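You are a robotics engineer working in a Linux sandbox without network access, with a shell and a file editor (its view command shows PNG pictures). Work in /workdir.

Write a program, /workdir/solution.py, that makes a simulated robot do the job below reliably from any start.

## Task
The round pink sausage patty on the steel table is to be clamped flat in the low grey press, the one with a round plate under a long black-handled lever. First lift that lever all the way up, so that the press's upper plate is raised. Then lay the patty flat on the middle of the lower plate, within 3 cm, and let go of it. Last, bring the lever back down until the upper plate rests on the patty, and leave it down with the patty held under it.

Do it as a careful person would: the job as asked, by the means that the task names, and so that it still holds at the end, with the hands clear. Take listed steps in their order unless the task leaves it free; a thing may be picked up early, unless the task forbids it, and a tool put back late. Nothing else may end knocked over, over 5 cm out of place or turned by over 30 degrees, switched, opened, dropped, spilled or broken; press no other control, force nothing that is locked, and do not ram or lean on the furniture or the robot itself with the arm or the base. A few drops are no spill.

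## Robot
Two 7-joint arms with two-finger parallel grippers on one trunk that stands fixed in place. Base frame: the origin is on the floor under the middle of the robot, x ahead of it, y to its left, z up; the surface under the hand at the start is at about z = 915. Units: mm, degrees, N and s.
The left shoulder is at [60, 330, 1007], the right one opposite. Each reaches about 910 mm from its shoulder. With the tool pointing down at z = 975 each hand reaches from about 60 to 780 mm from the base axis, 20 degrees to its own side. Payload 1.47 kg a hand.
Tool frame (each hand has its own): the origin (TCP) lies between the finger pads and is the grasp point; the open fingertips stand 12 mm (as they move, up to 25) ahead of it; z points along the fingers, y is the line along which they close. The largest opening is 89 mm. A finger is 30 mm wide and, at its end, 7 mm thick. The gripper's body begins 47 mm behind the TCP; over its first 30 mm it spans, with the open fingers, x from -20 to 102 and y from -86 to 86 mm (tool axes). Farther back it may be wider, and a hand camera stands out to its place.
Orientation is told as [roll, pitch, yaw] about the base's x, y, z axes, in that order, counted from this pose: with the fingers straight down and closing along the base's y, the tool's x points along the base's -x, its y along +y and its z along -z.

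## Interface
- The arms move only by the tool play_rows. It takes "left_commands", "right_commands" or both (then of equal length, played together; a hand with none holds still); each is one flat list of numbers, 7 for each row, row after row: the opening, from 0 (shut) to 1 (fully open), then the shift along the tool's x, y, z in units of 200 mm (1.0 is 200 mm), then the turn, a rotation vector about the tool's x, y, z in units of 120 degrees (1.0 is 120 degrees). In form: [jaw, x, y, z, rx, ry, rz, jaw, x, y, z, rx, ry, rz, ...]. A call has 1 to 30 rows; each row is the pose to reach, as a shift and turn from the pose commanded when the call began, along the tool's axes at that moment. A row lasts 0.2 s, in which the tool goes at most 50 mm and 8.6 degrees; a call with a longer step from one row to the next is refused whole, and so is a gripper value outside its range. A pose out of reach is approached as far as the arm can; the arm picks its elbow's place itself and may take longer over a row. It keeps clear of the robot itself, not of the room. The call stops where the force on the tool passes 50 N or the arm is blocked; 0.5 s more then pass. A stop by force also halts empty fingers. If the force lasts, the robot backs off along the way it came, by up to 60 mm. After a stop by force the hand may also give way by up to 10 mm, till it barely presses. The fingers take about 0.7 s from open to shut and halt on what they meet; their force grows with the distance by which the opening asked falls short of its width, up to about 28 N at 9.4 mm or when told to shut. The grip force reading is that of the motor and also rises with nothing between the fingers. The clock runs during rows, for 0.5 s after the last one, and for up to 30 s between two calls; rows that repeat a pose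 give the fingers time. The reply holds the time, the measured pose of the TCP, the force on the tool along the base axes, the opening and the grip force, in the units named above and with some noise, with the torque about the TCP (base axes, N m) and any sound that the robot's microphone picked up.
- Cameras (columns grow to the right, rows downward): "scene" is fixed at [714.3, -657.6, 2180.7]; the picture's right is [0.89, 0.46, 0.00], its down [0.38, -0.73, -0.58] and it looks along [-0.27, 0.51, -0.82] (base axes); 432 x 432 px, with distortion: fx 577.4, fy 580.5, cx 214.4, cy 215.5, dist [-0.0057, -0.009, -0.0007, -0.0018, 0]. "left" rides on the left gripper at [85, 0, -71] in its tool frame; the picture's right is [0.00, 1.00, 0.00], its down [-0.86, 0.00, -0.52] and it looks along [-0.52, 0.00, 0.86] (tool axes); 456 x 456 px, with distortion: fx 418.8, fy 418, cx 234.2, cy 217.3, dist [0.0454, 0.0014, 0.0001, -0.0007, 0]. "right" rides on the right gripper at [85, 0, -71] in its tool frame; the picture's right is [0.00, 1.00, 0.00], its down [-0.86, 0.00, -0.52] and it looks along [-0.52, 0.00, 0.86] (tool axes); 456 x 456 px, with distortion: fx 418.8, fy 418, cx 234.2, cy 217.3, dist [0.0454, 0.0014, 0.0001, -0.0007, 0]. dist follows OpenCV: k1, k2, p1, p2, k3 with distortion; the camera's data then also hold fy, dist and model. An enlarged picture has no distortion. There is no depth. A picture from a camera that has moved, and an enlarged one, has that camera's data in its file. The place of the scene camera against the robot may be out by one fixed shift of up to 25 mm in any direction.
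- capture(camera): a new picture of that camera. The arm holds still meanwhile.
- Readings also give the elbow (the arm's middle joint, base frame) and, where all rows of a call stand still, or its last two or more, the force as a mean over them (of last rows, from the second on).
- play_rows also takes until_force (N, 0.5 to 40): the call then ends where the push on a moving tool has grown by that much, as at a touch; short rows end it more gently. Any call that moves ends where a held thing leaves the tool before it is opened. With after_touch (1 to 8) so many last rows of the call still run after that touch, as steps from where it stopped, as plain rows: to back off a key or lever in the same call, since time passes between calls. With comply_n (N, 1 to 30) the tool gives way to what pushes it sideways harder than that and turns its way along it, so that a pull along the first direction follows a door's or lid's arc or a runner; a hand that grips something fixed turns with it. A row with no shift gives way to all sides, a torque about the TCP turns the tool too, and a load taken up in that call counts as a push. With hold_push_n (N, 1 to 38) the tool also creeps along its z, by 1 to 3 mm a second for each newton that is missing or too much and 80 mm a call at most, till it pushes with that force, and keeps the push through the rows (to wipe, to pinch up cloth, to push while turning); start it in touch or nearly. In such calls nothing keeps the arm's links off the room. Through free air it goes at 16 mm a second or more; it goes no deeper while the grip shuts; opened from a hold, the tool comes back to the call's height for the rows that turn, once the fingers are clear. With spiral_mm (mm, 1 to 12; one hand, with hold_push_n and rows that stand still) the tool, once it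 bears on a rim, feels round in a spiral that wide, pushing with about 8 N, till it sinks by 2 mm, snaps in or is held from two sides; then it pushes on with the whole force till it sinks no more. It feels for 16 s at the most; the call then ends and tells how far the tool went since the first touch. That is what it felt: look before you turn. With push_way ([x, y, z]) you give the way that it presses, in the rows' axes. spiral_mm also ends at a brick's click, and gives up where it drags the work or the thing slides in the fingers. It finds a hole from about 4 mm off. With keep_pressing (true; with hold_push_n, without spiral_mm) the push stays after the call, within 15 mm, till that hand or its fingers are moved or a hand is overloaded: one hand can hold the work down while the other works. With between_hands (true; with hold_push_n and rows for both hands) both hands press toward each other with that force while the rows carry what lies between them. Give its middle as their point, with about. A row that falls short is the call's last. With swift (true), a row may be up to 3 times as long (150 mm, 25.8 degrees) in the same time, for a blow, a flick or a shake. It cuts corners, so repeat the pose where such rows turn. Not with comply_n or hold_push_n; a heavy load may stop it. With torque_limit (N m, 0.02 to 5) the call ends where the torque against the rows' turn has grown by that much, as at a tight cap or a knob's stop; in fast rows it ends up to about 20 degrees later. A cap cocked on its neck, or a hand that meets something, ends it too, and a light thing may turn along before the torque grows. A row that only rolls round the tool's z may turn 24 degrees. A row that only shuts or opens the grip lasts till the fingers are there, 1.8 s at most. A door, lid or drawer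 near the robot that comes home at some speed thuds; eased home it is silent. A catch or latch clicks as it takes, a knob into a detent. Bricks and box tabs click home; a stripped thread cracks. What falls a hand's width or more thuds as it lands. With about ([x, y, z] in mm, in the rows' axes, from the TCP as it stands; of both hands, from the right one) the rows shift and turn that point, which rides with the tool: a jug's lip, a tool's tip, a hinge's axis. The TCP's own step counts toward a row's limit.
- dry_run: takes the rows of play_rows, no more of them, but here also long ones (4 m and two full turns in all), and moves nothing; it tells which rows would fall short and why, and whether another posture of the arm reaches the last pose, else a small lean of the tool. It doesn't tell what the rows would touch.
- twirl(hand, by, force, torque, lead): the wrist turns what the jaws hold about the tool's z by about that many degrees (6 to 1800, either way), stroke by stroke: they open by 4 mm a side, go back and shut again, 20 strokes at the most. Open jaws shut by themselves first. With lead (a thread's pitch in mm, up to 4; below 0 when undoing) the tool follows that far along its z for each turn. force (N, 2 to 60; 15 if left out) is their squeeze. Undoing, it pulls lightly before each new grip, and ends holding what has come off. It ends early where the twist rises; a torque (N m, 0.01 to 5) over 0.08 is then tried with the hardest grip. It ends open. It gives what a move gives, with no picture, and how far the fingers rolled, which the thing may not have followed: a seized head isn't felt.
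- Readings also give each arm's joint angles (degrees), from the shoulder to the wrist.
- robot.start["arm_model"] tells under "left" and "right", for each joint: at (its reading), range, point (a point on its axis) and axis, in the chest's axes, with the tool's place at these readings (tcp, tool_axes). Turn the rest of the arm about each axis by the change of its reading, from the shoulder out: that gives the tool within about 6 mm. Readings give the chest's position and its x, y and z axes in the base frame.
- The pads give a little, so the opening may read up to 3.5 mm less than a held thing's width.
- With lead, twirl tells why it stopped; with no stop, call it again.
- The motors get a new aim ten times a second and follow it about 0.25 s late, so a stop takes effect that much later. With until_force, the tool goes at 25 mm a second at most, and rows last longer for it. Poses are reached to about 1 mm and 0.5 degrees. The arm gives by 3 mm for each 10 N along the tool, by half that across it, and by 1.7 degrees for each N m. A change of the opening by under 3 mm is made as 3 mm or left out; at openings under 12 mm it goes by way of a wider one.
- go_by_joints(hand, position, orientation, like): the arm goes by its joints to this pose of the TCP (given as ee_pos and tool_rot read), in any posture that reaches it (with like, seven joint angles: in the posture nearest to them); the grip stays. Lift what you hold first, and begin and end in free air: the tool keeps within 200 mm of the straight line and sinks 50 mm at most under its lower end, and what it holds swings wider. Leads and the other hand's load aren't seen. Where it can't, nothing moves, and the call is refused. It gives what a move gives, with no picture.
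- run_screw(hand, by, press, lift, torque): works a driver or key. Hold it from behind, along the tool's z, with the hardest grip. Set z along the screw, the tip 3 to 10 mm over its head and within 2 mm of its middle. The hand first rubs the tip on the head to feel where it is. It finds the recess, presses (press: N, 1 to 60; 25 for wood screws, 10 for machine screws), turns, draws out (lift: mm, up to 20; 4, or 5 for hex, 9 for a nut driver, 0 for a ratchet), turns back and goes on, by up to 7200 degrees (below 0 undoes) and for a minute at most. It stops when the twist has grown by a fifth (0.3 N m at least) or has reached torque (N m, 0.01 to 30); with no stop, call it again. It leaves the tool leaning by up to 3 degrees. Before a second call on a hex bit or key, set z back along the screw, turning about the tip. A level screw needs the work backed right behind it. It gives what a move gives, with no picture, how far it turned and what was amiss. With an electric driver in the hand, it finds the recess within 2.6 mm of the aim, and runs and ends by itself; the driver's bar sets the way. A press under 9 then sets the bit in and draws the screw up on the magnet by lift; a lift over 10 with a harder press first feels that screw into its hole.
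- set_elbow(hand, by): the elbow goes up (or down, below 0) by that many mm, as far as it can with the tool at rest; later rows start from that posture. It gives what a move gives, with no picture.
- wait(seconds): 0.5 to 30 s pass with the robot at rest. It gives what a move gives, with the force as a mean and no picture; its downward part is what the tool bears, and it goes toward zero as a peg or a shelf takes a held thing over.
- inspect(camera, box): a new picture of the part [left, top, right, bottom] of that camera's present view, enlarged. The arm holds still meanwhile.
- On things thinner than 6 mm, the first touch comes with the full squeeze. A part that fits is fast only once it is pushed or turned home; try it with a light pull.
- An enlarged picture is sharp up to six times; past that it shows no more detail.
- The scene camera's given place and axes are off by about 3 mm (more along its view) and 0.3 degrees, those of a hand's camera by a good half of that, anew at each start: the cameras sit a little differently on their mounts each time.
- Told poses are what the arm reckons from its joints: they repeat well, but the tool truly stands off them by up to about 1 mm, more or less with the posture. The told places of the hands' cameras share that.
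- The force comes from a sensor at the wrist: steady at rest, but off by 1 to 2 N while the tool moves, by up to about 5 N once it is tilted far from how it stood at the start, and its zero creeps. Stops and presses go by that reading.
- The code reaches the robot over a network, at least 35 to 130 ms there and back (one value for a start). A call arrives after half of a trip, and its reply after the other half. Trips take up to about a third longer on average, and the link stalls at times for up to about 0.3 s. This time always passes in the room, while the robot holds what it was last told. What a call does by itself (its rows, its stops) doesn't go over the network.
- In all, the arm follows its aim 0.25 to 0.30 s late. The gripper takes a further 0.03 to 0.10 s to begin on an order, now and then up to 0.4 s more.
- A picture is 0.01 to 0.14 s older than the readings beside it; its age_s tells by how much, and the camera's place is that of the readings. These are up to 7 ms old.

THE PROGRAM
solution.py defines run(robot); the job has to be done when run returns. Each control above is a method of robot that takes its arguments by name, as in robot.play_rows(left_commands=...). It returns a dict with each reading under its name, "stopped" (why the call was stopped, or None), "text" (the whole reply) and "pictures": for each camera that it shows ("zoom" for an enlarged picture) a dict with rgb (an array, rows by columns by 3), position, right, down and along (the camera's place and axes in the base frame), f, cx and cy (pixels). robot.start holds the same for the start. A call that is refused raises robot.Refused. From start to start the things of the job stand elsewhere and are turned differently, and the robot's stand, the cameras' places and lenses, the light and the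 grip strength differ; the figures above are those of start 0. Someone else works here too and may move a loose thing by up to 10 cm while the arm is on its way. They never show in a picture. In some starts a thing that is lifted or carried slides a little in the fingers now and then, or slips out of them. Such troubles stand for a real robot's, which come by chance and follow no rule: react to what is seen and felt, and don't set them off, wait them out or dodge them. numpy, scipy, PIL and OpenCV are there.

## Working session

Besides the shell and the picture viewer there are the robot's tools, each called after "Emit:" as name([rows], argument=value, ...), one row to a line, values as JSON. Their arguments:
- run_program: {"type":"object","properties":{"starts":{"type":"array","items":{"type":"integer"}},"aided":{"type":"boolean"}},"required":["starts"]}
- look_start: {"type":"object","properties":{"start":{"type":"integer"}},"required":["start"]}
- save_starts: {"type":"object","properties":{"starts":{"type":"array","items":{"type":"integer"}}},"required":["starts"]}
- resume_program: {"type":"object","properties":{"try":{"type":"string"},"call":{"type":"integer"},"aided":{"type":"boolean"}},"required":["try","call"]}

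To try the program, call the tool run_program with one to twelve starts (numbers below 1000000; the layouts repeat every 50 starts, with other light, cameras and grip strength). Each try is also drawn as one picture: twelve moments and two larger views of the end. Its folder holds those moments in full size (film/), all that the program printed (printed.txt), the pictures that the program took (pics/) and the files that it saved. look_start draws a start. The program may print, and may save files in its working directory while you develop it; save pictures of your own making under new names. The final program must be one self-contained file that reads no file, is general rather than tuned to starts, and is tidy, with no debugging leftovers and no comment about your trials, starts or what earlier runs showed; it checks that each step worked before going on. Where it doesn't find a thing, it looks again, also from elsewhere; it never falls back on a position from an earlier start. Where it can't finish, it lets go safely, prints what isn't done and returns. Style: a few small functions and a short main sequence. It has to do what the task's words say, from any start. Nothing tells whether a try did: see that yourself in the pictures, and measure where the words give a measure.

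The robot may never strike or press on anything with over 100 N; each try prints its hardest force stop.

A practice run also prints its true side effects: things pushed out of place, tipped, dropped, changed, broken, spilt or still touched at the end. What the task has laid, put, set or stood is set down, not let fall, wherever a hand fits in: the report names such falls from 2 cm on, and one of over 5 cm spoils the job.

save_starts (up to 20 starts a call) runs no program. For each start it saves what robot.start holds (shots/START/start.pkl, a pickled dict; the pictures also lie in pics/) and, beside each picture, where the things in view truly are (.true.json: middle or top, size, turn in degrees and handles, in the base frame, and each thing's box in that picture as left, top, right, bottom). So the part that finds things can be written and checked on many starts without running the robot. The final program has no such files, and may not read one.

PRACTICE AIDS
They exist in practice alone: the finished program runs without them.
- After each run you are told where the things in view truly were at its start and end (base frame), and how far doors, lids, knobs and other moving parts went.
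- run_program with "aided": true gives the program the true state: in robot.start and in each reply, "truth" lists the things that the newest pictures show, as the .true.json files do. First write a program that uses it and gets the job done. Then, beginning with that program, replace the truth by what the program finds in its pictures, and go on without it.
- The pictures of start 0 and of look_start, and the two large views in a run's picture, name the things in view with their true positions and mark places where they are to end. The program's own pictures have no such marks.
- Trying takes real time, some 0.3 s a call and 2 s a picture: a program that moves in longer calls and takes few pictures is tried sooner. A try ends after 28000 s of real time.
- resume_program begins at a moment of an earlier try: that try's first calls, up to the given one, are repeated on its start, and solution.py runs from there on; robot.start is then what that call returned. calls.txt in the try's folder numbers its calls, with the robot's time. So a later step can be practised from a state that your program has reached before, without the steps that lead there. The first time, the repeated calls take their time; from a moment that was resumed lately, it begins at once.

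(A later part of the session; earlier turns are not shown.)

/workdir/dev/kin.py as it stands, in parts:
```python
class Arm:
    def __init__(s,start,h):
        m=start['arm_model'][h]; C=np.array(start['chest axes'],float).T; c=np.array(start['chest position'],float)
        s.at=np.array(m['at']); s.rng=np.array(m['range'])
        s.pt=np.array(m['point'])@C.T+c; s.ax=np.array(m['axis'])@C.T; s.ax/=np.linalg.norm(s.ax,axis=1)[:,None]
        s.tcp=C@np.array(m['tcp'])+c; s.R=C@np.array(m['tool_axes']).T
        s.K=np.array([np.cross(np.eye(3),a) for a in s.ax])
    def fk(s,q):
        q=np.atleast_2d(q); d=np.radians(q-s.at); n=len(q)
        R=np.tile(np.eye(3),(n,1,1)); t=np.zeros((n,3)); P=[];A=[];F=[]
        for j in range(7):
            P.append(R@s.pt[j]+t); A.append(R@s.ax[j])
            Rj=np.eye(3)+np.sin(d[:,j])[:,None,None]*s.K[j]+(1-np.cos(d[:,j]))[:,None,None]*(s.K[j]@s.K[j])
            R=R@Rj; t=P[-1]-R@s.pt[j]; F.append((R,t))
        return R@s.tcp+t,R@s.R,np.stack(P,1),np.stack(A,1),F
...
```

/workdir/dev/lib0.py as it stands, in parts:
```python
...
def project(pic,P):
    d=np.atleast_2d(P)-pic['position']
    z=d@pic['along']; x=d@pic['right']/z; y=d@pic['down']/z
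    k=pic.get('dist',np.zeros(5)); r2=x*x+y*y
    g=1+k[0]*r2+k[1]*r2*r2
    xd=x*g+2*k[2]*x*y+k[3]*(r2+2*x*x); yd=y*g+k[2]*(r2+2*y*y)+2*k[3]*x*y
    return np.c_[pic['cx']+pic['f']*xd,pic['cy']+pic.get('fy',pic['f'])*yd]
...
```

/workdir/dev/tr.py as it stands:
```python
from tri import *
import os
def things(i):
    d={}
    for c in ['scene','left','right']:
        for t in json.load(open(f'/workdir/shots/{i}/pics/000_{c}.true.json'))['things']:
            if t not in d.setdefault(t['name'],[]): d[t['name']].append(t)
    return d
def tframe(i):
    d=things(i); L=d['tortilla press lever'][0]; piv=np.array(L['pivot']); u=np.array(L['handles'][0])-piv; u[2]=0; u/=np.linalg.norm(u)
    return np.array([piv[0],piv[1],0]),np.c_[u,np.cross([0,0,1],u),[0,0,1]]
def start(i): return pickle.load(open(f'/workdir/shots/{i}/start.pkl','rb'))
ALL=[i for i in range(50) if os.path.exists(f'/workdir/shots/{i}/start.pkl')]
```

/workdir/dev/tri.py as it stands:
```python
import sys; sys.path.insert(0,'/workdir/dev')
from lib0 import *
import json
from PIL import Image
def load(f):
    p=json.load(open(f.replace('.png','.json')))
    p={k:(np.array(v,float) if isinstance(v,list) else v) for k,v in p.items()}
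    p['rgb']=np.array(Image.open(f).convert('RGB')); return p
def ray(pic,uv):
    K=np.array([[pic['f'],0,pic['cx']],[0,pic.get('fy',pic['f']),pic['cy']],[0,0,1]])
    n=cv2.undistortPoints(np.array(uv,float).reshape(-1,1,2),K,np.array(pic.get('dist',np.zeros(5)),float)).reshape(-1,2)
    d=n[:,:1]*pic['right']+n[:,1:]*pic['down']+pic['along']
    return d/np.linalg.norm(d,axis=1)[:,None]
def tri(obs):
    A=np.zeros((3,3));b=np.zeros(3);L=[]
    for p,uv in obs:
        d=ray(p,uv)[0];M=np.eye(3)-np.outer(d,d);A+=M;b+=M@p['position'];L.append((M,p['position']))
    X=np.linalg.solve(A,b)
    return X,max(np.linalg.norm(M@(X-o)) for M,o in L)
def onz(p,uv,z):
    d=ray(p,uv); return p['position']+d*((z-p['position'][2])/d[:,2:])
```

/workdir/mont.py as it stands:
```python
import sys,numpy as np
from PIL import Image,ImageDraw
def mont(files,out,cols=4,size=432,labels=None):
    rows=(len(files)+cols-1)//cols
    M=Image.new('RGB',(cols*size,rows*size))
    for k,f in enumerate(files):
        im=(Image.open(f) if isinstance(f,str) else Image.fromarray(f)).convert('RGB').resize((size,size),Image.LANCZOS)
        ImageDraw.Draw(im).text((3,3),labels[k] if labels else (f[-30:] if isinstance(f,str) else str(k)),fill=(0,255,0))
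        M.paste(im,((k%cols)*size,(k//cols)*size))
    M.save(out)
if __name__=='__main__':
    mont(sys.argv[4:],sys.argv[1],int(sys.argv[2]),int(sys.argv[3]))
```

View /workdir/pics/m8.png

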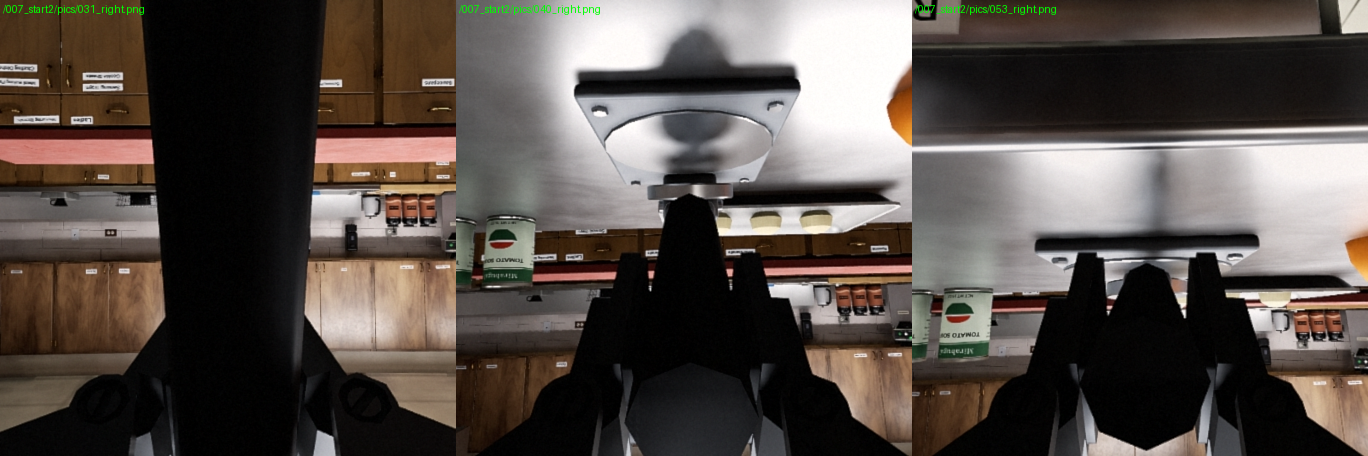

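```bash
cd /workdir; cat > dev/t7.py <<'E'
from tr import *
exec(open('kin.py').read())
sys.path.insert(0,'/workdir')
from mont import mont
S=[(0,0,0,-200,58),(0,0,0,-110,58),(1,0,0,-20,70),(2,0,0,40,80),(2,0,0,110,66),(2,0,0,175,54),(3,22,0,235,66),(3,52,0,293,85),(4,10,0,350,70),(4,-25,0,415,52),(5,-25,0,480,52),(5,-25,0,545,62),(5,-25,0,600,70),(5,-25,0,635,70),(6,-70,0,635,50),(6,-101,0,612,42),(6,-101,0,665,44)]
def spheres(A,q):
    F0=A.fk(np.zeros(7))[4]; F=A.fk(q)[4]; out=[]
    for l,x,y,z,r in S:
        p=A.pt[0]+[x,y,z]
        if l: 
            R,t=F0[l-1]; p=R[0].T@(p-t[0]); R,t=F[l-1]; p=R[0]@p+t[0]
        out.append((*p,r))
    return np.array(out)
ims=[]
def ov(p,s,qs,sc=1.4):
    im=cv2.resize(p['rgb'],None,fx=sc,fy=sc,interpolation=cv2.INTER_CUBIC)
    for h,q in qs.items():
        for *c,r in spheres(Arm(s,h),q):
            d=(np.array(c)-p['position'])@p['along']
            if d<100: continue
            u=project(p,c)[0]*sc; cv2.circle(im,(int(u[0]),int(u[1])),int(r*p['f']/d*sc),(255,0,0),1,cv2.LINE_AA)
    ims.append(im)
for i in(0,2,9,6,15,41,37):
    s=start(i); ov(s['pictures']['scene'],s,{h:s[h+'_joint angles'] for h in('left','right')})
s=start(2)
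for n in 'ag':
    r=pickle.load(open(f'/workdir/runs/006_start2/{n}.pkl','rb')); ov(r['pictures']['left'],s,{'right':r['right_joint angles']})
mont(ims,'/workdir/pics/m9.png',3,600)
E
cd dev; python3 t7.py
```

```text
Traceback (most recent call last):
  File "/workdir/dev/t7.py", line 27, in <module>
    r=pickle.load(open(f'/workdir/runs/006_start2/{n}.pkl','rb')); ov(r['pictures']['left'],s,{'right':r['right_joint angles']})
                                                                                                       ~^^^^^^^^^^^^^^^^^^^^^^
KeyError: 'right_joint angles'
```

View /workdir/pics/m9.png

```text
The path /workdir/pics/m9.png does not exist. Please provide a valid path.
```

```bash
cd /workdir/dev; python3 - <<'E'
import pickle
r=pickle.load(open('/workdir/runs/006_start2/a.pkl','rb')); print(r.keys(), r['text'])
E
sed -i "s/for n in 'ag':/for n,q in (('a',[49.3, -23.4, -14.0, 100.1, -5.6, 102.6, -144.7]),('g',[23.2, -19.8, 1.6, 123.1, 0.5, 77.0, -65.3])):/; s/r\['right_joint angles'\]/q/" t7.py; python3 t7.py
```

```text
dict_keys(['stopped', 'text', 'taken', 'truth', 'pictures']) taken
```

View /workdir/pics/m9.png

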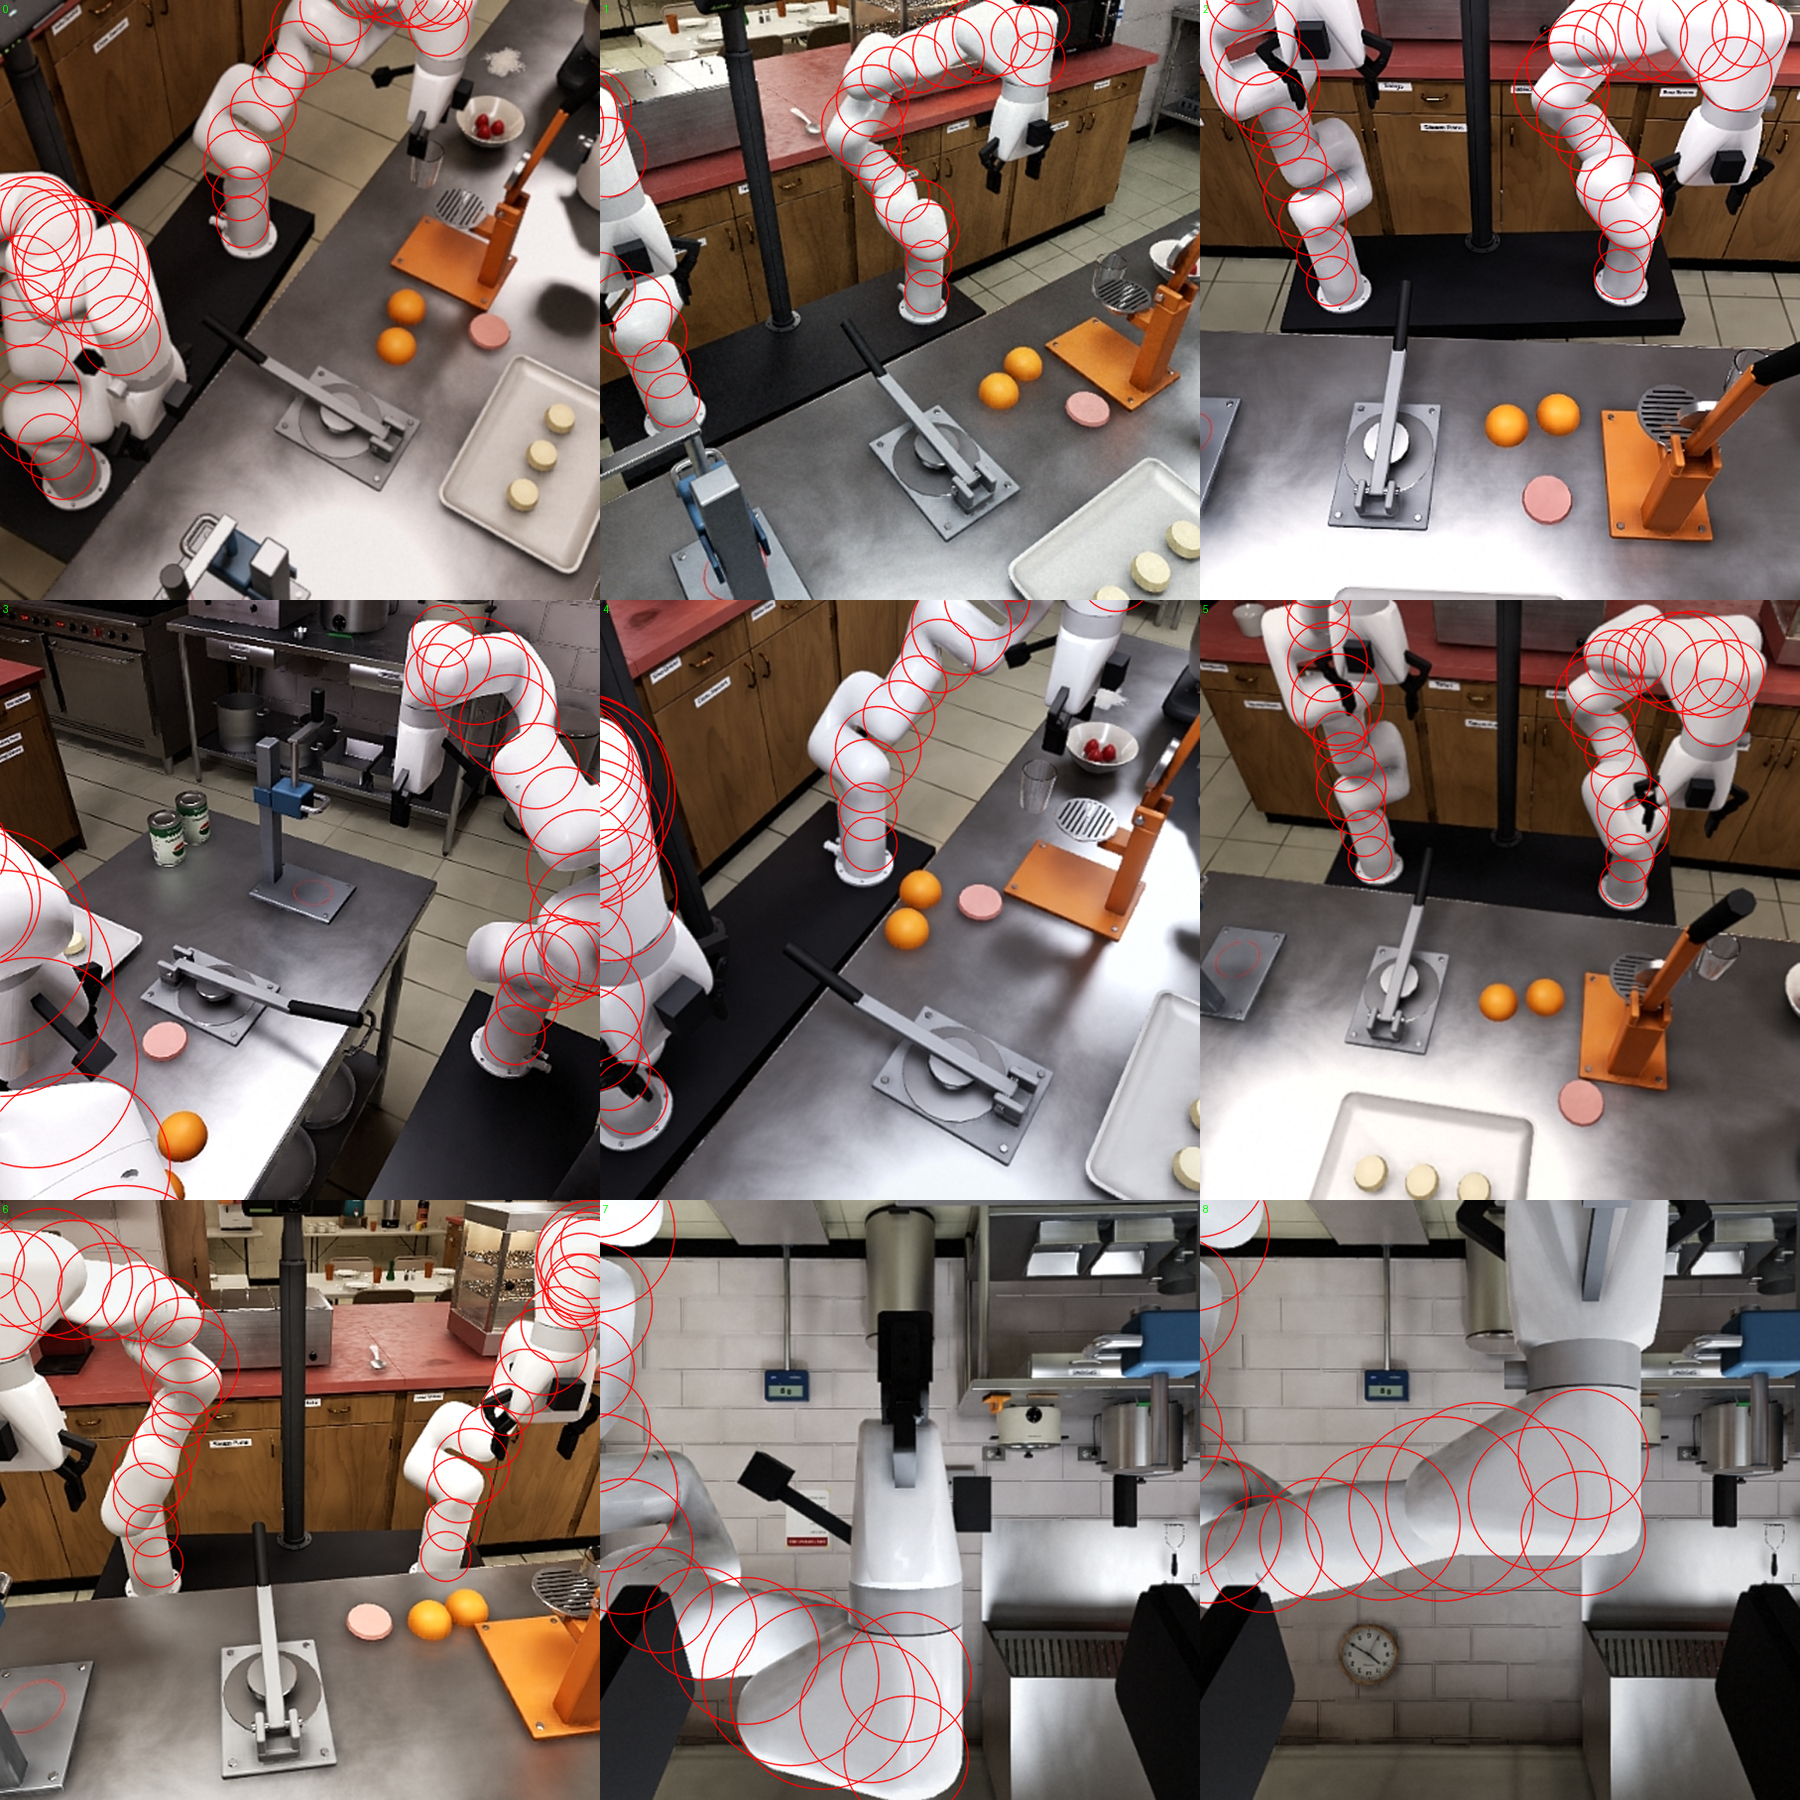

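```bash
cd /workdir; cat > dev/t8.py <<'E'
from tr import *
exec(open('kin.py').read())
X,Y,Zz=np.meshgrid(np.arange(-160,161,10),np.arange(-160,161,10),np.arange(-100,760,10),indexing='ij'); G=np.c_[X.ravel(),Y.ravel(),Zz.ravel()].astype(float)
link=np.select([G[:,2]<200,G[:,2]<300,G[:,2]<430],[2,3,4],5)
tiles=[]
for h in('left','right'):
    hit=np.zeros(len(G));n=np.zeros(len(G))
    for i in ALL:
        s=start(i);p=s['pictures']['scene'];A=Arm(s,h);F0=A.fk(np.zeros(7))[4];F=A.fk(s[h+'_joint angles'])[4]
        im=cv2.GaussianBlur(p['rgb'],(0,0),1).astype(float); m=(im.min(2)>85)&((im.max(2)-im.min(2))/(im.max(2)+1)<0.2); m=cv2.dilate(m.astype(np.uint8),np.ones((5,5)))
        W=np.zeros_like(G)
        for l in(2,3,4,5):
            k=link==l; W[k]=((G[k]+A.pt[0]-F0[l-1][1][0])@F0[l-1][0][0])@F[l-1][0][0].T+F[l-1][1][0]
        u=project(p,W).round().astype(int); ok=(u>=0).all(1)&(u<432).all(1)&((W-p['position'])@p['along']>200)
        n[ok]+=1; hit[ok]+=m[u[ok,1],u[ok,0]]
    f=(hit/(n+.3)).reshape(X.shape)
    for ax in(0,1):
        t=np.clip((f.max(ax)-.7)/.3,0,1).T[::-1]; t=cv2.resize((t*255).astype(np.uint8),None,fx=10,fy=10,interpolation=0); t=cv2.cvtColor(t,8)
        for k in range(15,330,50): t[:,k]=(0,0,255) if k!=165 else (0,255,0)
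        for k in range(55,860,100): t[k]=(0,0,255)
        tiles.append(t)
cv2.imwrite('/workdir/pics/m10.png',np.hstack(tiles))
E
cd dev; python3 t8.py
```

```text
(no output)
```

View /workdir/pics/m10.png

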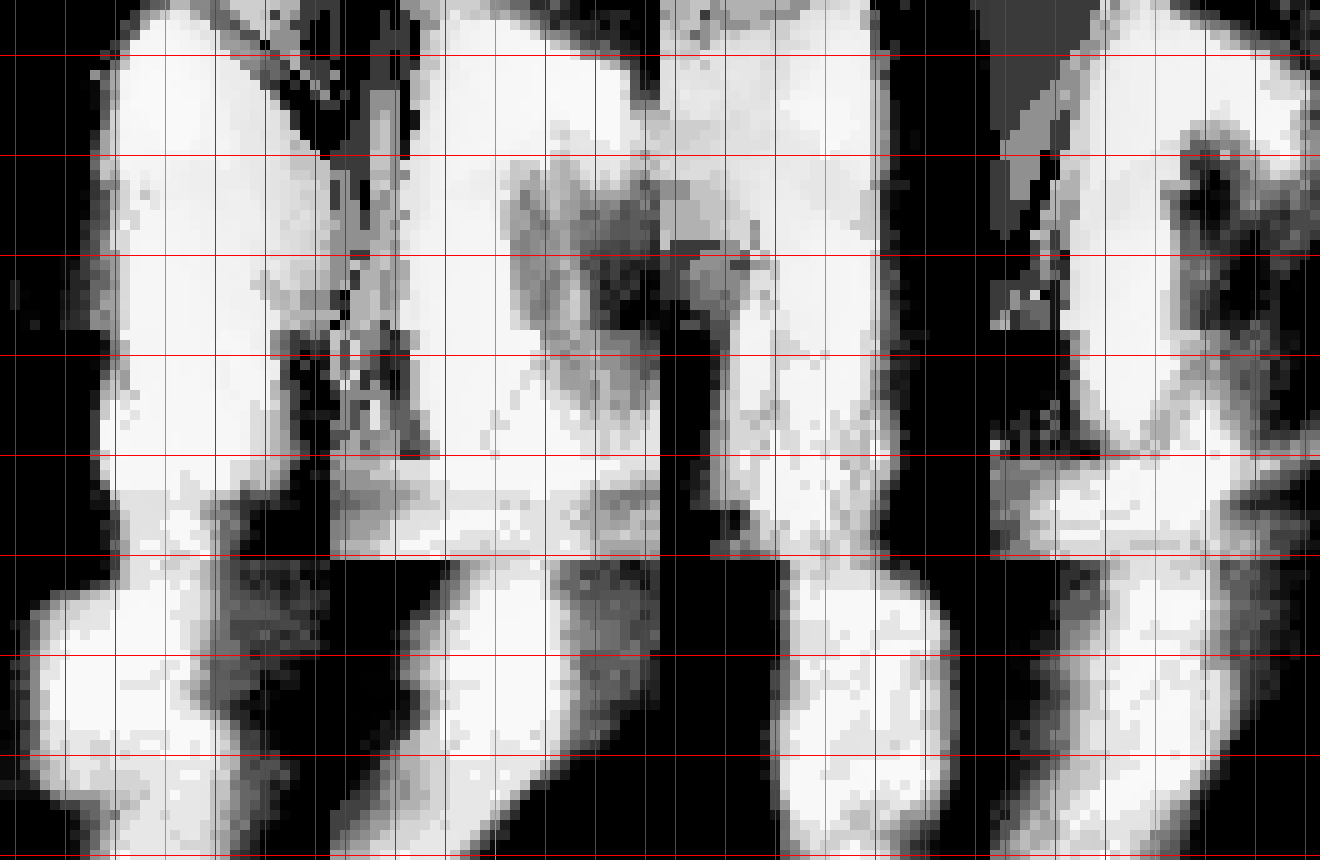

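```bash
mkdir -p /workdir/src; cd /workdir; cat > src/a_model.py <<'E'
"""Raise the press's lever, lay the patty on the lower plate and clamp it there.

Lengths are in mm and angles in degrees. The press's own frame has its origin on the floor
under the hinge: u runs toward the handle, v along the hinge and z up.
"""
from collections import namedtuple

import cv2
import numpy as np
from scipy.spatial.transform import Rotation

HANDS = ("left", "right")
TOOL_DOWN = np.diag([-1.0, 1.0, -1.0])
UP = np.array([0.0, 0.0, 1.0])
CAMERA_PLACE = np.array([85.0, 0.0, -71.0])
CAMERA_AXES = np.array([[0, 1, 0], [-0.857, 0, -0.516], [-0.516, 0, 0.857]])
JAW_OPEN, JAW_CLEAR, JAW_CAGE, JAW_PATTY = 89.0, 56.0, 30.0, 72.0
PARKED = np.array([0.0, -55.0, 0.0, 80.0, 0.0, 135.0, 0.0])

TABLE = 915.0
PLATE = np.array([80.0, 0.0, 930.0])
HINGE = np.array([0.0, 0.0, 962.0])
LEVER_REST, LEVER_UP, LEVER_ON_PATTY = 5.0, 100.0, 1.0
BAR_END, HANDLE_BEND, HANDLE_LENGTH, HANDLE_RADIUS = 233.0, 13.0, 130.0, 12.5
PATTY_RADIUS, PATTY_HEIGHT, FRUIT_RADIUS = 39.0, 13.0, 37.0

rng = np.random.default_rng(0)


class Trouble(Exception):
    """A step that could not be done."""


# ---------------------------------------------------------------- shapes

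def turn(axis, degrees):
    """Rotation matrices about "x", "y" or "z", one for each angle."""
    angles = np.asarray(degrees, float)
    vectors = np.radians(angles).reshape(-1, 1) * np.eye(3)["xyz".index(axis)]
    return Rotation.from_rotvec(vectors).as_matrix().reshape(angles.shape + (3, 3))


def unit(vectors):
    return vectors / np.linalg.norm(vectors, axis=-1, keepdims=True)


def block(u, v, z):
    """A solid is its middle, half sizes, slope and rounding; this one spans three ranges."""
    low, high = np.transpose([u, v, z])
    return (*(low + high) / 2, *(high - low) / 2, 0, 0)


def rod(a, b, radius, half_width=0):
    """A rounded solid from a to b, which have the same v."""
    along = np.subtract(b, a)
    slope = np.arctan2(along[2], along[0])
    return (*np.add(a, b) / 2, np.linalg.norm(along) / 2, half_width, 0, slope, radius)


TABLE_TOP = block((-385, 320), (-1500, 640), (700, TABLE))
BENCH = [
    # the press's base and hinge
    block((-42, 170), (-75, 75), (915, 925)),
    block((-32, 16), (-33, 33), (925, 979)),
    # the citrus press
    block((-41, 171), (-496, -345), (915, 925)),
    block((-28, 28), (-452, -388), (925, 1152)),
    block((28, 142), (-470, -370), (1035, 1086)),
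    rod((12, -420, 1175), (-2, -420, 1245), 14, 26),
    rod((0, -420, 1132), (-45, -420, 1375), 15),
    rod((-45, -420, 1375), (-95, -420, 1490), 17),
    # the can opener
    block((-35, 170), (270, 412), (915, 925)),
    block((-30, 10), (320, 362), (925, 1255)),
    block((-35, 122), (303, 378), (1105, 1172)),
    block((35, 66), (312, 450), (1172, 1345)),
    # the tray, the tins, the glass, and the appliances past the citrus press
    block((-356, -120), (-285, 45), (915, 940)),
    block((-275, -205), (-235, -5), (940, 958)),
    block((-340, -160), (330, 560), (915, 1040)),
    block((180, 260), (-630, -550), (915, 1002)),
    block((-385, -290), (-1500, -450), (915, 1050)),
    block((-290, 0), (-1500, -600), (915, 1400)),
    block((0, 320), (-1500, -640), (915, 1000)),
]


def on_lever(angle, along, above=0.0, v=0.0):
    """The place, in the press's frame, of a point that rides on the lever."""
    c, s = np.cos(np.radians(angle)), np.sin(np.radians(angle))
    parts = np.broadcast_arrays(along * c - above * s, v, along * s + above * c)
    return HINGE + np.stack(parts, -1)


def on_handle(angle, along):
    bend = np.radians(HANDLE_BEND)
    return on_lever(angle, BAR_END + along * np.cos(bend), along * np.sin(bend))


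def lever_solids(angle):
    return [rod(HINGE, on_handle(angle, 0), 11, 3),
            rod(on_handle(angle, 0), on_handle(angle, HANDLE_LENGTH - 6), HANDLE_RADIUS),
            rod(on_lever(angle, 47, -14), on_lever(angle, 113, -14), 8, 33)]


def distance(points, solids):
    """How far each point is from the nearest solid, up to 120 mm."""
    u, v, z = points.reshape(-1, 3).T.astype(np.float32, order="C")
    low, high = np.array([[w.min(), w.max()] for w in (u, v, z)]).T
    nearest = np.full(len(u), 120, np.float32)
    for solid in np.array(solids, np.float32):
        middle, half, slope, rounding = solid[:3], solid[3:6], solid[6], solid[7]
        span = (np.linalg.norm(half) if slope else half) + rounding + 120
        if (middle - span > high).any() or (middle + span < low).any():
            continue
        du, dv, dz = u - middle[0], v - middle[1], z - middle[2]
        if slope:
            du, dz = du * np.cos(slope) + dz * np.sin(slope), dz * np.cos(slope) - du * np.sin(slope)
        out = [np.maximum(np.abs(d) - h, 0) for d, h in zip((du, dv, dz), half)]
        nearest = np.minimum(nearest, np.sqrt(out[0] ** 2 + out[1] ** 2 + out[2] ** 2) - rounding)
    return nearest.reshape(points.shape[:-1])


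class Press:
    """Where the press stands, and what is known to lie around it."""

    def __init__(self, x, y, yaw):
        self.stand = np.array([x, y, yaw])
        self.origin, self.axes = np.array([x, y, 0.0]), turn("z", yaw)
        self.angle = LEVER_REST
        self.fruit = []

    def to_base(self, points):
        return self.origin + np.asarray(points) @ self.axes.T

    def to_own(self, points):
        return (np.asarray(points) - self.origin) @ self.axes

    def solids(self, angle=None):
        fruit = [rod(p, p, FRUIT_RADIUS + 2) for p in map(self.to_own, self.fruit)]
        return BENCH + fruit + lever_solids(self.angle if angle is None else angle)


# ---------------------------------------------------------------- the robot's body

# link, place from the shoulder with all joints at zero (y counts outward), radius
ARM_BALLS = np.array([
    (0, 0, 0, -200, 58), (0, 0, 0, -110, 58), (1, 0, 0, -20, 62), (2, 0, -78, 10, 52),
    (2, 0, -72, 100, 52), (2, 0, 0, 130, 52), (2, 0, 0, 190, 52), (3, 25, 0, 245, 56),
    (3, 52, 0, 293, 58), (4, 45, 62, 300, 52), (4, 0, 55, 375, 52), (4, -25, 0, 410, 50),
    (5, -25, 0, 475, 48), (5, -25, 15, 535, 52), (5, -25, 35, 590, 52), (5, -25, 30, 635, 56),
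    (6, -35, -10, 635, 50), (6, -70, 0, 635, 48), (6, -101, 0, 612, 42), (6, -101, 0, 665, 42)], float)
FINGER_BALLS = 14


def fingertip(opening):
    """How far the fingertips stand ahead of the TCP."""
    return np.sqrt(55 ** 2 - (opening / 2 - 9) ** 2) - 30


def hand_balls(opening):
    """Balls that cover the gripper, fingers first: place, radius and the gap each should keep."""
    half, tip = opening / 2, fingertip(opening)
    fingers = [(x, half + 3.5, tip - 4.5, 4.5, 7) for x in (-11, 0, 11)]
    fingers += [(x, half + 7, tip - back, 8.5, 7) for x in (-7.5, 7.5) for back in (17, 31)]
    body = [(0, half + out, tip - back, 13, 15) for out, back in ((14, 47), (26, 62), (36, 76))]
    body += [(0, 28, -68, 26, 18), (0, 22, -100, 33, 18), (0, 12, -135, 39, 18)]
    middle = [(0, 0, -68, 24, 18), (0, 0, -170, 48, 20), (-42, 0, -93, 22, 15),
              (-42, 0, -110, 22, 15), (93, 0, -82, 21, 18), (65, 0, -105, 12, 18)]
    mirror = np.array([1, -1, 1, 1, 1])
    return np.vstack([fingers, fingers * mirror, body, body * mirror, middle])


def carried(points, place, axes):
    """Points of the tool's frame in the base frame, for many poses at once."""
    return place[..., None, :] + points @ np.swapaxes(axes, -1, -2)


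class Arm:
    """Kinematics of one arm, for many postures at once."""

    def __init__(self, start, hand):
        model = start["arm_model"][hand]
        chest, origin = np.array(start["chest axes"]), np.array(start["chest position"])
        self.at, self.limits = np.array(model["at"]), np.array(model["range"]).T
        self.points = np.array(model["point"]) @ chest + origin
        self.axes = unit(np.array(model["axis"]) @ chest)
        self.tcp = np.array(model["tcp"]) @ chest + origin
        self.tool = Rotation.from_matrix((np.array(model["tool_axes"]) @ chest).T).as_matrix()
        self.shoulder = self.points[0]
        self.link = ARM_BALLS[:, 0].astype(int)
        upright = self.shoulder + ARM_BALLS[:, 1:4] * [1, np.sign(self.shoulder[1]), 1]
        turns, shifts = (part[0, self.link] for part in self.links(np.zeros((1, 7))))
        self.ball_places = np.einsum("bji,bj->bi", turns, upright - shifts)

    def links(self, q):
        """Each link's turn and shift from where it was at the start."""
        turns, shifts = [np.tile(np.eye(3), (len(q), 1, 1))], [np.zeros((len(q), 3))]
        for point, axis, angle in zip(self.points, self.axes, np.radians(q - self.at).T):
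            cross, angle = np.cross(np.eye(3), axis), angle[:, None, None]
            joint = np.eye(3) + np.sin(angle) * cross + (1 - np.cos(angle)) * (cross @ cross)
            turns.append(turns[-1] @ joint)
            shifts.append(shifts[-1] + (turns[-2] - turns[-1]) @ point)
        return np.stack(turns, 1), np.stack(shifts, 1)

    def pose(self, q):
        """The tool's place and axes, and the places of the balls that cover the arm."""
        turns, shifts = self.links(q)
        balls = np.einsum("nbij,bj->nbi", turns[:, self.link], self.ball_places) + shifts[:, self.link]
        return turns[:, 7] @ self.tcp + shifts[:, 7], turns[:, 7] @ self.tool, balls

    def solve(self, q, place, axes, rounds):
        """Postures that reach the poses with the least joint motion from q, and how far they miss."""
        for _ in range(rounds):
            turns, shifts = self.links(q)
            tcp, tool = turns[:, 7] @ self.tcp + shifts[:, 7], turns[:, 7] @ self.tool
            points = np.einsum("njab,jb->nja", turns[:, :7], self.points) + shifts[:, :7]
            spins = np.einsum("njab,jb->nja", turns[:, :7], self.axes)
            effect = np.concatenate([np.cross(spins, tcp[:, None] - points) / 300, spins], 2)
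            error = np.c_[(place - tcp) / 300, np.cross(tool, axes, axis=1).sum(2) / 2]
            weight = np.swapaxes(effect, 1, 2) @ effect + 1e-3 * np.eye(6)
            step = np.degrees(effect @ np.linalg.solve(weight, error[..., None]))[..., 0]
            q = np.clip(q + step / np.maximum(1, np.abs(step).max(1, keepdims=True) / 30), *self.limits)
        return q, np.linalg.norm(place - tcp, axis=1) + 100 * np.linalg.norm(tool - axes, axis=(1, 2))

    def spare_reach(self, place, axes):
        """How much farther the wrist could be stretched at these poses."""
        offset = place - 247 * axes[..., 2] - self.shoulder
        along = (offset * axes[..., 2]).sum(-1)
        across = np.sqrt(np.maximum((offset ** 2).sum(-1) - along ** 2, 0))
        return 646 - np.hypot(along, across - 76)


class Space:
    """What one arm has to keep clear of. Room is 1 where all gaps are as wide as wanted, 0 at a touch."""

    def __init__(self, press, arm, other, other_q, opening, least_gap=0.0):
        self.press, self.arm, self.hand = press, arm, hand_balls(opening)
        self.gaps, self.fingers_may_graze = np.maximum(self.hand[:, 4], least_gap), not least_gap
        place, axes, balls = other.pose(other_q[None])
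        hand = carried(np.array([[0, 0, -40], [0, 0, -130], [80, 0, -85]]), place, axes)
        places = press.to_own(np.r_[balls[0], hand[0]])
        self.robot = [rod(p, p, r) for p, r in zip(places, np.r_[ARM_BALLS[:, 4], 90, 65, 35])]
        self.robot += [rod(*press.to_own([[0, 0, 700], [0, 0, 1600]]), 32),
                       rod(*press.to_own([[0, 0, 1660], [0, 0, 1900]]), 130)]

    def hand_room(self, place, axes, angle=None):
        balls = self.press.to_own(carried(self.hand[:, :3], place, axes))
        table = distance(balls, [TABLE_TOP])
        table[:, :FINGER_BALLS] += 10 * self.fingers_may_graze
        gaps = np.minimum(table, distance(balls, self.press.solids(angle) + self.robot))
        return ((gaps - self.hand[:, 3]) / self.gaps).min(1)

    def arm_room(self, q, angle=None):
        place, axes, balls = self.arm.pose(q)
        moving, radius = balls[:, 3:], ARM_BALLS[3:, 4]
        gaps = distance(self.press.to_own(moving), self.press.solids(angle) + self.robot + [TABLE_TOP])
        gaps = np.minimum.reduce([gaps, moving[..., 0] + 330, moving[..., 2] - 760]) - radius
        body = self.hand[FINGER_BALLS - 1:]
        apart = np.linalg.norm(carried(body[:, :3], place, axes)[:, :, None] - balls[:, None, :14], axis=3)
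        own = (apart - body[:, 3, None] - ARM_BALLS[:14, 4]).min((1, 2))
        return np.minimum(gaps.min(1), own) / 40
E
cat > src/c_plan.py <<'E'


# ---------------------------------------------------------------- planning

# Each task turns rows of choices (numbers from 0 to 1) into ways: tool poses, the lever's angle
# at each of them, the room that only the task can judge, and a cost.
Ways = namedtuple("Ways", "places axes angles room cost")
Plan = namedtuple("Plan", "score room hand choice q places axes")


def between(low, high, share):
    return low + (high - low) * share


def rate(space, ways, q, rounds):
    """Follow each way from the posture nearest to q: the least room on it, and its first posture."""
    arm, room, first = space.arm, ways.room.copy(), None
    for k, angle in enumerate(ways.angles):
        live = np.flatnonzero(room > 0)
        if not len(live):
            break
        solved, miss = arm.solve(q[live], ways.places[live, k], ways.axes[live, k], 5 if k else rounds)
        jump = np.abs(solved - q[live]).max(1) * (k > 0)
        spare = np.minimum(solved - arm.limits[0], arm.limits[1] - solved).min(1)
        room[live] = np.minimum.reduce([room[live], space.arm_room(solved, angle), (spare - 10) / 14,
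                                        (4 - miss) / 2, (60 - jump) / 20])
        q = q.copy()
        q[live] = solved
        first = q if first is None else first
    return room, q if first is None else first


def screen(space, ways):
    """The ways, with the room that the gripper and the arm's length leave on each."""
    room = np.minimum(ways.room, space.arm.spare_reach(ways.places, ways.axes).min(1) / 20).clip(max=1)
    for k, angle in enumerate(ways.angles):
        live = np.flatnonzero(room > 0)
        if len(live):
            room[live] = np.minimum(room[live], space.hand_room(ways.places[live, k], ways.axes[live, k], angle))
    return ways._replace(room=room)


def search(hand, space, task, size, q_now):
    """The best way found for one hand: random choices first, then choices near the best ones."""
    choices, seeds, found = rng.random((2500, size)), None, []
    for spread in (0.12, 0.06, 0.03, None):
        ways = screen(space, task(choices))
        merit = ways.room - ways.cost + rng.random(len(choices)) * 0.25 - 9 * (ways.room <= 0)
        picks = np.repeat(np.argsort(-merit)[:100 if seeds is None else 50], 5)
        q = rng.uniform([-80, -50, -70, 40, -120, 0, -150], [80, 50, 70, 140, 120, 140, 150], (len(picks), 7))
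        if seeds is not None:
            q = seeds[picks] + rng.normal(0, 10, q.shape)
        tried = Ways(ways.places[picks], ways.axes[picks], ways.angles, ways.room[picks], ways.cost[picks])
        room, q = rate(space, tried, q, 22 if seeds is None else 10)
        score = room - tried.cost - np.abs(q - q_now).sum(1) / 4000 - 9 * (room <= 0)
        found += [Plan(score[i], room[i], hand, choices[picks[i]], q[i], tried.places[i], tried.axes[i])
                  for i in np.argsort(-score)[:8]]
        found = sorted(found, key=lambda plan: -plan.score)[:8]
        if spread:
            choices = np.repeat([plan.choice for plan in found], 40, 0)
            choices = (choices + rng.normal(0, spread, choices.shape)).clip(0, 1)
            seeds = np.repeat([plan.q for plan in found], 40, 0)
    return found[0]


def joint_route(space, q_from, q_to):
    """Corner postures of a free path between two postures, or None."""
    def rooms(q):
        place, axes, _ = space.arm.pose(q)
        return np.minimum(space.hand_room(place, axes), space.arm_room(q))

    shares = np.linspace(0, 3, 46)
    blend = np.maximum(0, 1 - np.abs(shares[:, None] - np.arange(4)))
    ends = rooms(np.array([q_from, q_to]))
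    wanted = np.minimum(0.9, np.minimum(ends[0] + shares, ends[1] + 3 - shares) - 0.1)
    best = np.linspace(q_from, q_to, 4)[None]
    for spread in (0, 25, 40, 15, 50, 20, 60, 25, 10):
        routes = np.repeat(best, 12 if spread else 1, 0)
        routes[1:, 1:3] += rng.normal(0, spread, (len(routes) - 1, 2, 7))
        routes[:, 1:3] = routes[:, 1:3].clip(space.arm.limits[0] + 12, space.arm.limits[1] - 12)
        room = rooms((blend @ routes).reshape(-1, 7)).reshape(len(routes), -1)
        short = np.maximum(wanted - room, 0)
        order = np.argsort(short.sum(1) + np.abs(np.diff(routes, axis=1)).sum((1, 2)) / 1500)
        best = routes[order[:8]]
        if short[order[0]].max() == 0:
            break
    return best[0] if (room[order[0]] >= np.minimum(wanted, 0.4)).all() else None


def view_task(press, target, ranges):
    """Ways to point a hand's camera at a place from above."""
    def task(choices):
        heading, lean, roll, far = choices.T
        camera = turn("z", 360 * heading) @ turn("y", 40 * lean) @ turn("z", 360 * roll) @ TOOL_DOWN
        axes = camera @ Rotation.from_matrix(CAMERA_AXES).as_matrix()
        places = target - between(*ranges, far)[:, None] * camera[:, :, 2] - axes @ CAMERA_PLACE
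        return Ways(places[:, None], axes[:, None], [press.angle], np.ones(len(choices)), 0.3 * lean)
    return task


def cage_poses(press, choices, angles, shares):
    """Tool poses with one finger on each face of the handle, at these angles of the lever."""
    side, flip, along, slant_a, slant_b, roll_a, roll_b = choices.T[..., None]
    slant = between(-60, 60, between(slant_a, slant_b, shares))
    roll = between(-32, 32, between(roll_a, roll_b, shares))
    crosswise = turn("x", 90 + 180 * (side > 0.5)) @ turn("z", 180 * (flip > 0.5))
    axes = press.axes @ turn("y", -angles - HANDLE_BEND) @ turn("x", roll) @ turn("z", slant) @ crosswise
    places = press.to_base(on_handle(angles, between(28, HANDLE_LENGTH - 30, along)))
    return places - 2 * axes[..., 2], axes


def lever_task(press, goal):
    """Ways to come up to the handle, swing it to the goal angle and leave it."""
    shares = np.r_[0, 0, np.linspace(0, 1, 11), 1, 1]
    back = np.r_[90, 45, np.zeros(11), 45, 90]
    angles = between(press.angle, goal, shares)

    def task(choices):
        places, axes = cage_poses(press, choices, angles, shares)
        rolls = (2 * choices[:, 5:7] - 1) ** 2
        slants = (2 * choices[:, 3:5] - 1) ** 2
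        cost = 0.5 * (1 - choices[:, 2]) + 0.2 * rolls.sum(1) + 0.08 * slants.sum(1)
        return Ways(places - back[:, None] * axes[..., 2], axes, angles, np.ones(len(choices)), cost)
    return task


def pinch_offset(tilt):
    """Where the TCP stands from the middle of the patty's underside, before the tool's yaw."""
    lean = np.radians(np.maximum(np.abs(tilt), 0.01))
    toward = np.where(tilt < 0, -1.0, 1.0)
    overlap = (np.minimum(9 / np.tan(lean), 30 * np.cos(lean)) - 9 * np.tan(lean)) / 2
    corner = np.stack([-15 * toward, 0 * tilt, np.full_like(tilt, fingertip(2 * PATTY_RADIUS - 2))], -1)
    rest = np.stack([toward * overlap, 0 * tilt, np.full_like(tilt, 2.0)], -1)
    return rest - np.einsum("nij,nj->ni", turn("y", tilt) @ TOOL_DOWN, corner)


HOVER, NEAR, GRASP, LIFTED, OVER, LAID, AWAY = 0, 1, 2, 3, 11, 12, 14


def patty_task(press, patty, goal):
    """Ways to pinch the patty by its rim, carry it flat and low to the goal, and leave it."""
    shares = np.r_[0, 0, 0, np.linspace(0, 1, 9), 1, 1, 1]
    back = np.r_[85, 35, np.zeros(11), 40, 85]
    rim = turn("z", np.arange(0, 360, 30)) @ [PATTY_RADIUS - 6, 0, 6]

    def task(choices):
        tilt, yaw, swing, high, bow_x, bow_y = choices.T
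        tilt, swing = between(-52, 52, tilt), between(-130, 130, swing)
        bow = np.c_[between(-170, 170, bow_x), between(-170, 170, bow_y), 0 * high]
        track = between(patty, goal, shares[:, None]) + bow[:, None] * (4 * shares * (1 - shares))[:, None]
        track[:, LIFTED:OVER + 1, 2] = TABLE + between(27, 47, high)[:, None]
        heading = turn("z", between(-200, 200, yaw)[:, None] + swing[:, None] * shares)
        axes = heading @ (turn("y", tilt) @ TOOL_DOWN)[:, None]
        places = track + np.einsum("ntij,nj->nti", heading, pinch_offset(tilt)) - back[:, None] * axes[..., 2]
        load = press.to_own(track[:, LIFTED + 1:OVER, None] + rim)
        room = (distance(load, press.solids()).min((1, 2)) - 6) / 8
        cost = 0.4 * (tilt / 50) ** 2 + 0.1 * (swing / 130) ** 2 + 0.12 * high + np.linalg.norm(bow, axis=1) / 1500
        return Ways(places - 0, axes, [press.angle] * len(shares), room, cost)
    return task
E
cat > dev/p1.py <<'E'
from tr import *
import time
for f in 'a_model c_plan'.split(): exec(open(f'/workdir/src/{f}.py').read())
np.set_printoptions(suppress=True,precision=0,linewidth=170)
def truepress(i):
    o,A=tframe(i); p=Press(o[0],o[1],np.degrees(np.arctan2(A[1,0],A[0,0]))); d=things(i)
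    p.fruit=[np.r_[t['centre'][:2],915] for t in d.get('orange half',[])]
    return p,np.r_[d['sausage patty'][0]['centre'][:2],915.]
def plan(s,press,task,size,op):
    arms={h:Arm(s,h) for h in HANDS}; out=[]
    for h,o in (HANDS,HANDS[::-1]):
        out.append(search(h,Space(press,arms[h],arms[o],PARKED,op),task,size,PARKED))
    return out
if __name__=='__main__':
  s=start(0); print('park',Arm(s,'left').pose(PARKED[None])[0],Arm(s,'left').pose(PARKED[None])[2][0,[8,15]])
  for i in map(int,sys.argv[1:]):
    s=start(i); press,patty=truepress(i); t=time.time()
    for p in plan(s,press,lever_task(press,LEVER_UP),7,JAW_CLEAR): print(i,'lever',p.hand,f'{p.score:.2f} {p.room:.2f}',p.choice*100,p.q)
    print(round(time.time()-t,1)); t=time.time(); press.angle=100
    for p in plan(s,press,patty_task(press,patty,press.to_base(PLATE)),6,JAW_OPEN): print(i,'patty',p.hand,f'{p.score:.2f} {p.room:.2f}',p.choice*100,p.q)
    print(round(time.time()-t,1))
E
cd dev; export OMP_NUM_THREADS=1; python3 p1.py 2 7 23 30 41 25 48 22
```

```text
park [[  80.  330. 1355.]] [[-150.  330. 1218.]
 [ -76.  360. 1561.]]
2 lever left 0.83 1.00 [ 78.  70. 100.  40.  37.  43.  83.] [ -1.  -8.   2. 151.  82.  96. -35.]
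2 lever right 0.17 0.63 [32. 72. 66. 46. 62. 62.  0.] [-21. -26.  15. 160.  85.  93. -28.]
2.2
2 patty left 0.83 1.00 [43. 71. 25.  7. 53. 80.] [  1.  20.  11.  83. -11.  78. -82.]
2 patty right 0.64 1.00 [87. 16. 33. 20. 46. 55.] [43. 37.  5. 76. -9. 29.  8.]
2.5
7 lever left 0.02 0.58 [ 1. 38. 49. 82. 60. 82. 85.] [  4.  45.   4.  75. 112.  48. -65.]
7 lever right -0.04 0.69 [75.  1.  0. 19. 51. 17. 43.] [ 36.  44. -26.  82. 137.  45. -66.]
1.9
7 patty left -9.16 -0.01 [73. 80. 60.  0. 59. 47.] [-44.  -2.  12.  74.   2. 135.   6.]
7 patty right -9.19 -0.00 [64.  0. 57. 37. 74. 53.] [  4.  41.   9. 123. -38. 139.  16.]
0.3
23 lever left 0.53 0.77 [  6.  40. 100.  82.  71.  68.  80.] [  8.  53. -31.  75. 129.  77. -52.]
23 lever right -12.55 -2.94 [72. 42.  0.  4. 53. 52. 46.] [ -5. -11.  44.  75.  29. 142.  29.]
1.1
23 patty left -9.14 -0.00 [59. 77. 44.  0. 67. 88.] [-32. -71.   4.  84. -39. 112.  -0.]
23 patty right -9.31 -0.02 [78.  7. 63.  1. 40. 11.] [-74.  13.  20. 101.   7. 128. -21.]
0.4
30 lever left 0.55 0.81 [17. 24. 95. 81. 72. 68. 79.] [ 10.  48. -33.  83. 129.  79. -55.]
30 lever right -12.10 -2.48 [72. 61.  0. 10. 49. 47. 59.] [-62.  24.  13.  70. -34.  99.   3.]
1.1
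30 patty left -9.11 -0.01 [49. 60. 24.  0. 43. 35.] [ 51. -48. -30.  90.  -8. 127. -27.]
30 patty right -9.29 -0.00 [75. 99. 63.  9. 52.  1.] [  4. -36. -19. 139.  -3. 127. -83.]
0.4
41 lever left 0.79 1.00 [77. 92. 98. 46. 58. 37. 84.] [ 45. -21. -15. 156.  99.  66. -29.]
41 lever right 0.38 0.74 [40. 60. 90. 64. 65. 61.  0.] [ 41. -11. -64. 147.  52. 106. -35.]
2.3
41 patty left -9.13 -0.00 [51. 19. 53. 17. 37. 41.] [-43.  23.  13.  77. -24.  88.  78.]
41 patty right -0.60 0.04 [100.  16.  15.  47.  54.  57.] [ 21.  35.  20.  91. -44.   5.  32.]
0.6
25 lever left 0.79 0.99 [60. 69. 97. 39. 39. 39. 83.] [-10.  -0.  32. 140.  95.  83. -31.]
25 lever right 0.36 0.73 [34. 56. 87. 48. 65. 47.  0.] [-74. -11.  42. 153.  68. 114. -43.]
2.1
25 patty left 0.81 1.00 [38. 64. 29. 20. 43. 59.] [  47.   46.  -51.   55.   23.   86. -115.]
25 patty right 0.74 1.00 [80. 14. 32.  1. 39. 52.] [ 28.  36.  14.  72. -11.  42.   5.]
2.6
48 lever left 0.80 1.00 [ 64.  77. 100.  46.  53.  25.  80.] [ 33. -26.  -4. 155.  86.  70. -17.]
48 lever right -9.11 -0.01 [26. 76. 96. 59. 44. 55. 46.] [-41. -24.   6. 166.  57. 116. -42.]
1.9
48 patty left 0.87 1.00 [44. 53. 50. 26. 46. 51.] [  23.    6.    2.  102.   -4.   67. -140.]
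48 patty right 0.87 1.00 [41. 54. 34.  2. 51. 47.] [  29.   32.   23.   69.  -18.   73. -145.]
2.9
22 lever left 0.83 1.00 [ 61.  85. 100.  41.  49.  31.  78.] [ 12. -11.   8. 146.  89.  82. -25.]
22 lever right 0.26 0.62 [16. 58. 89. 54. 33. 63.  0.] [ 42. -39. -62. 156.  46.  79. -17.]
2.5
22 patty left 0.90 1.00 [46. 60. 36.  4. 46. 51.] [ 56.   5.   3. 102.  -5.  74. -80.]
22 patty right 0.91 1.00 [45. 29. 65.  8. 48. 49.] [ 37. -16.   6. 124.  -2.  75. -53.]
3.4
```

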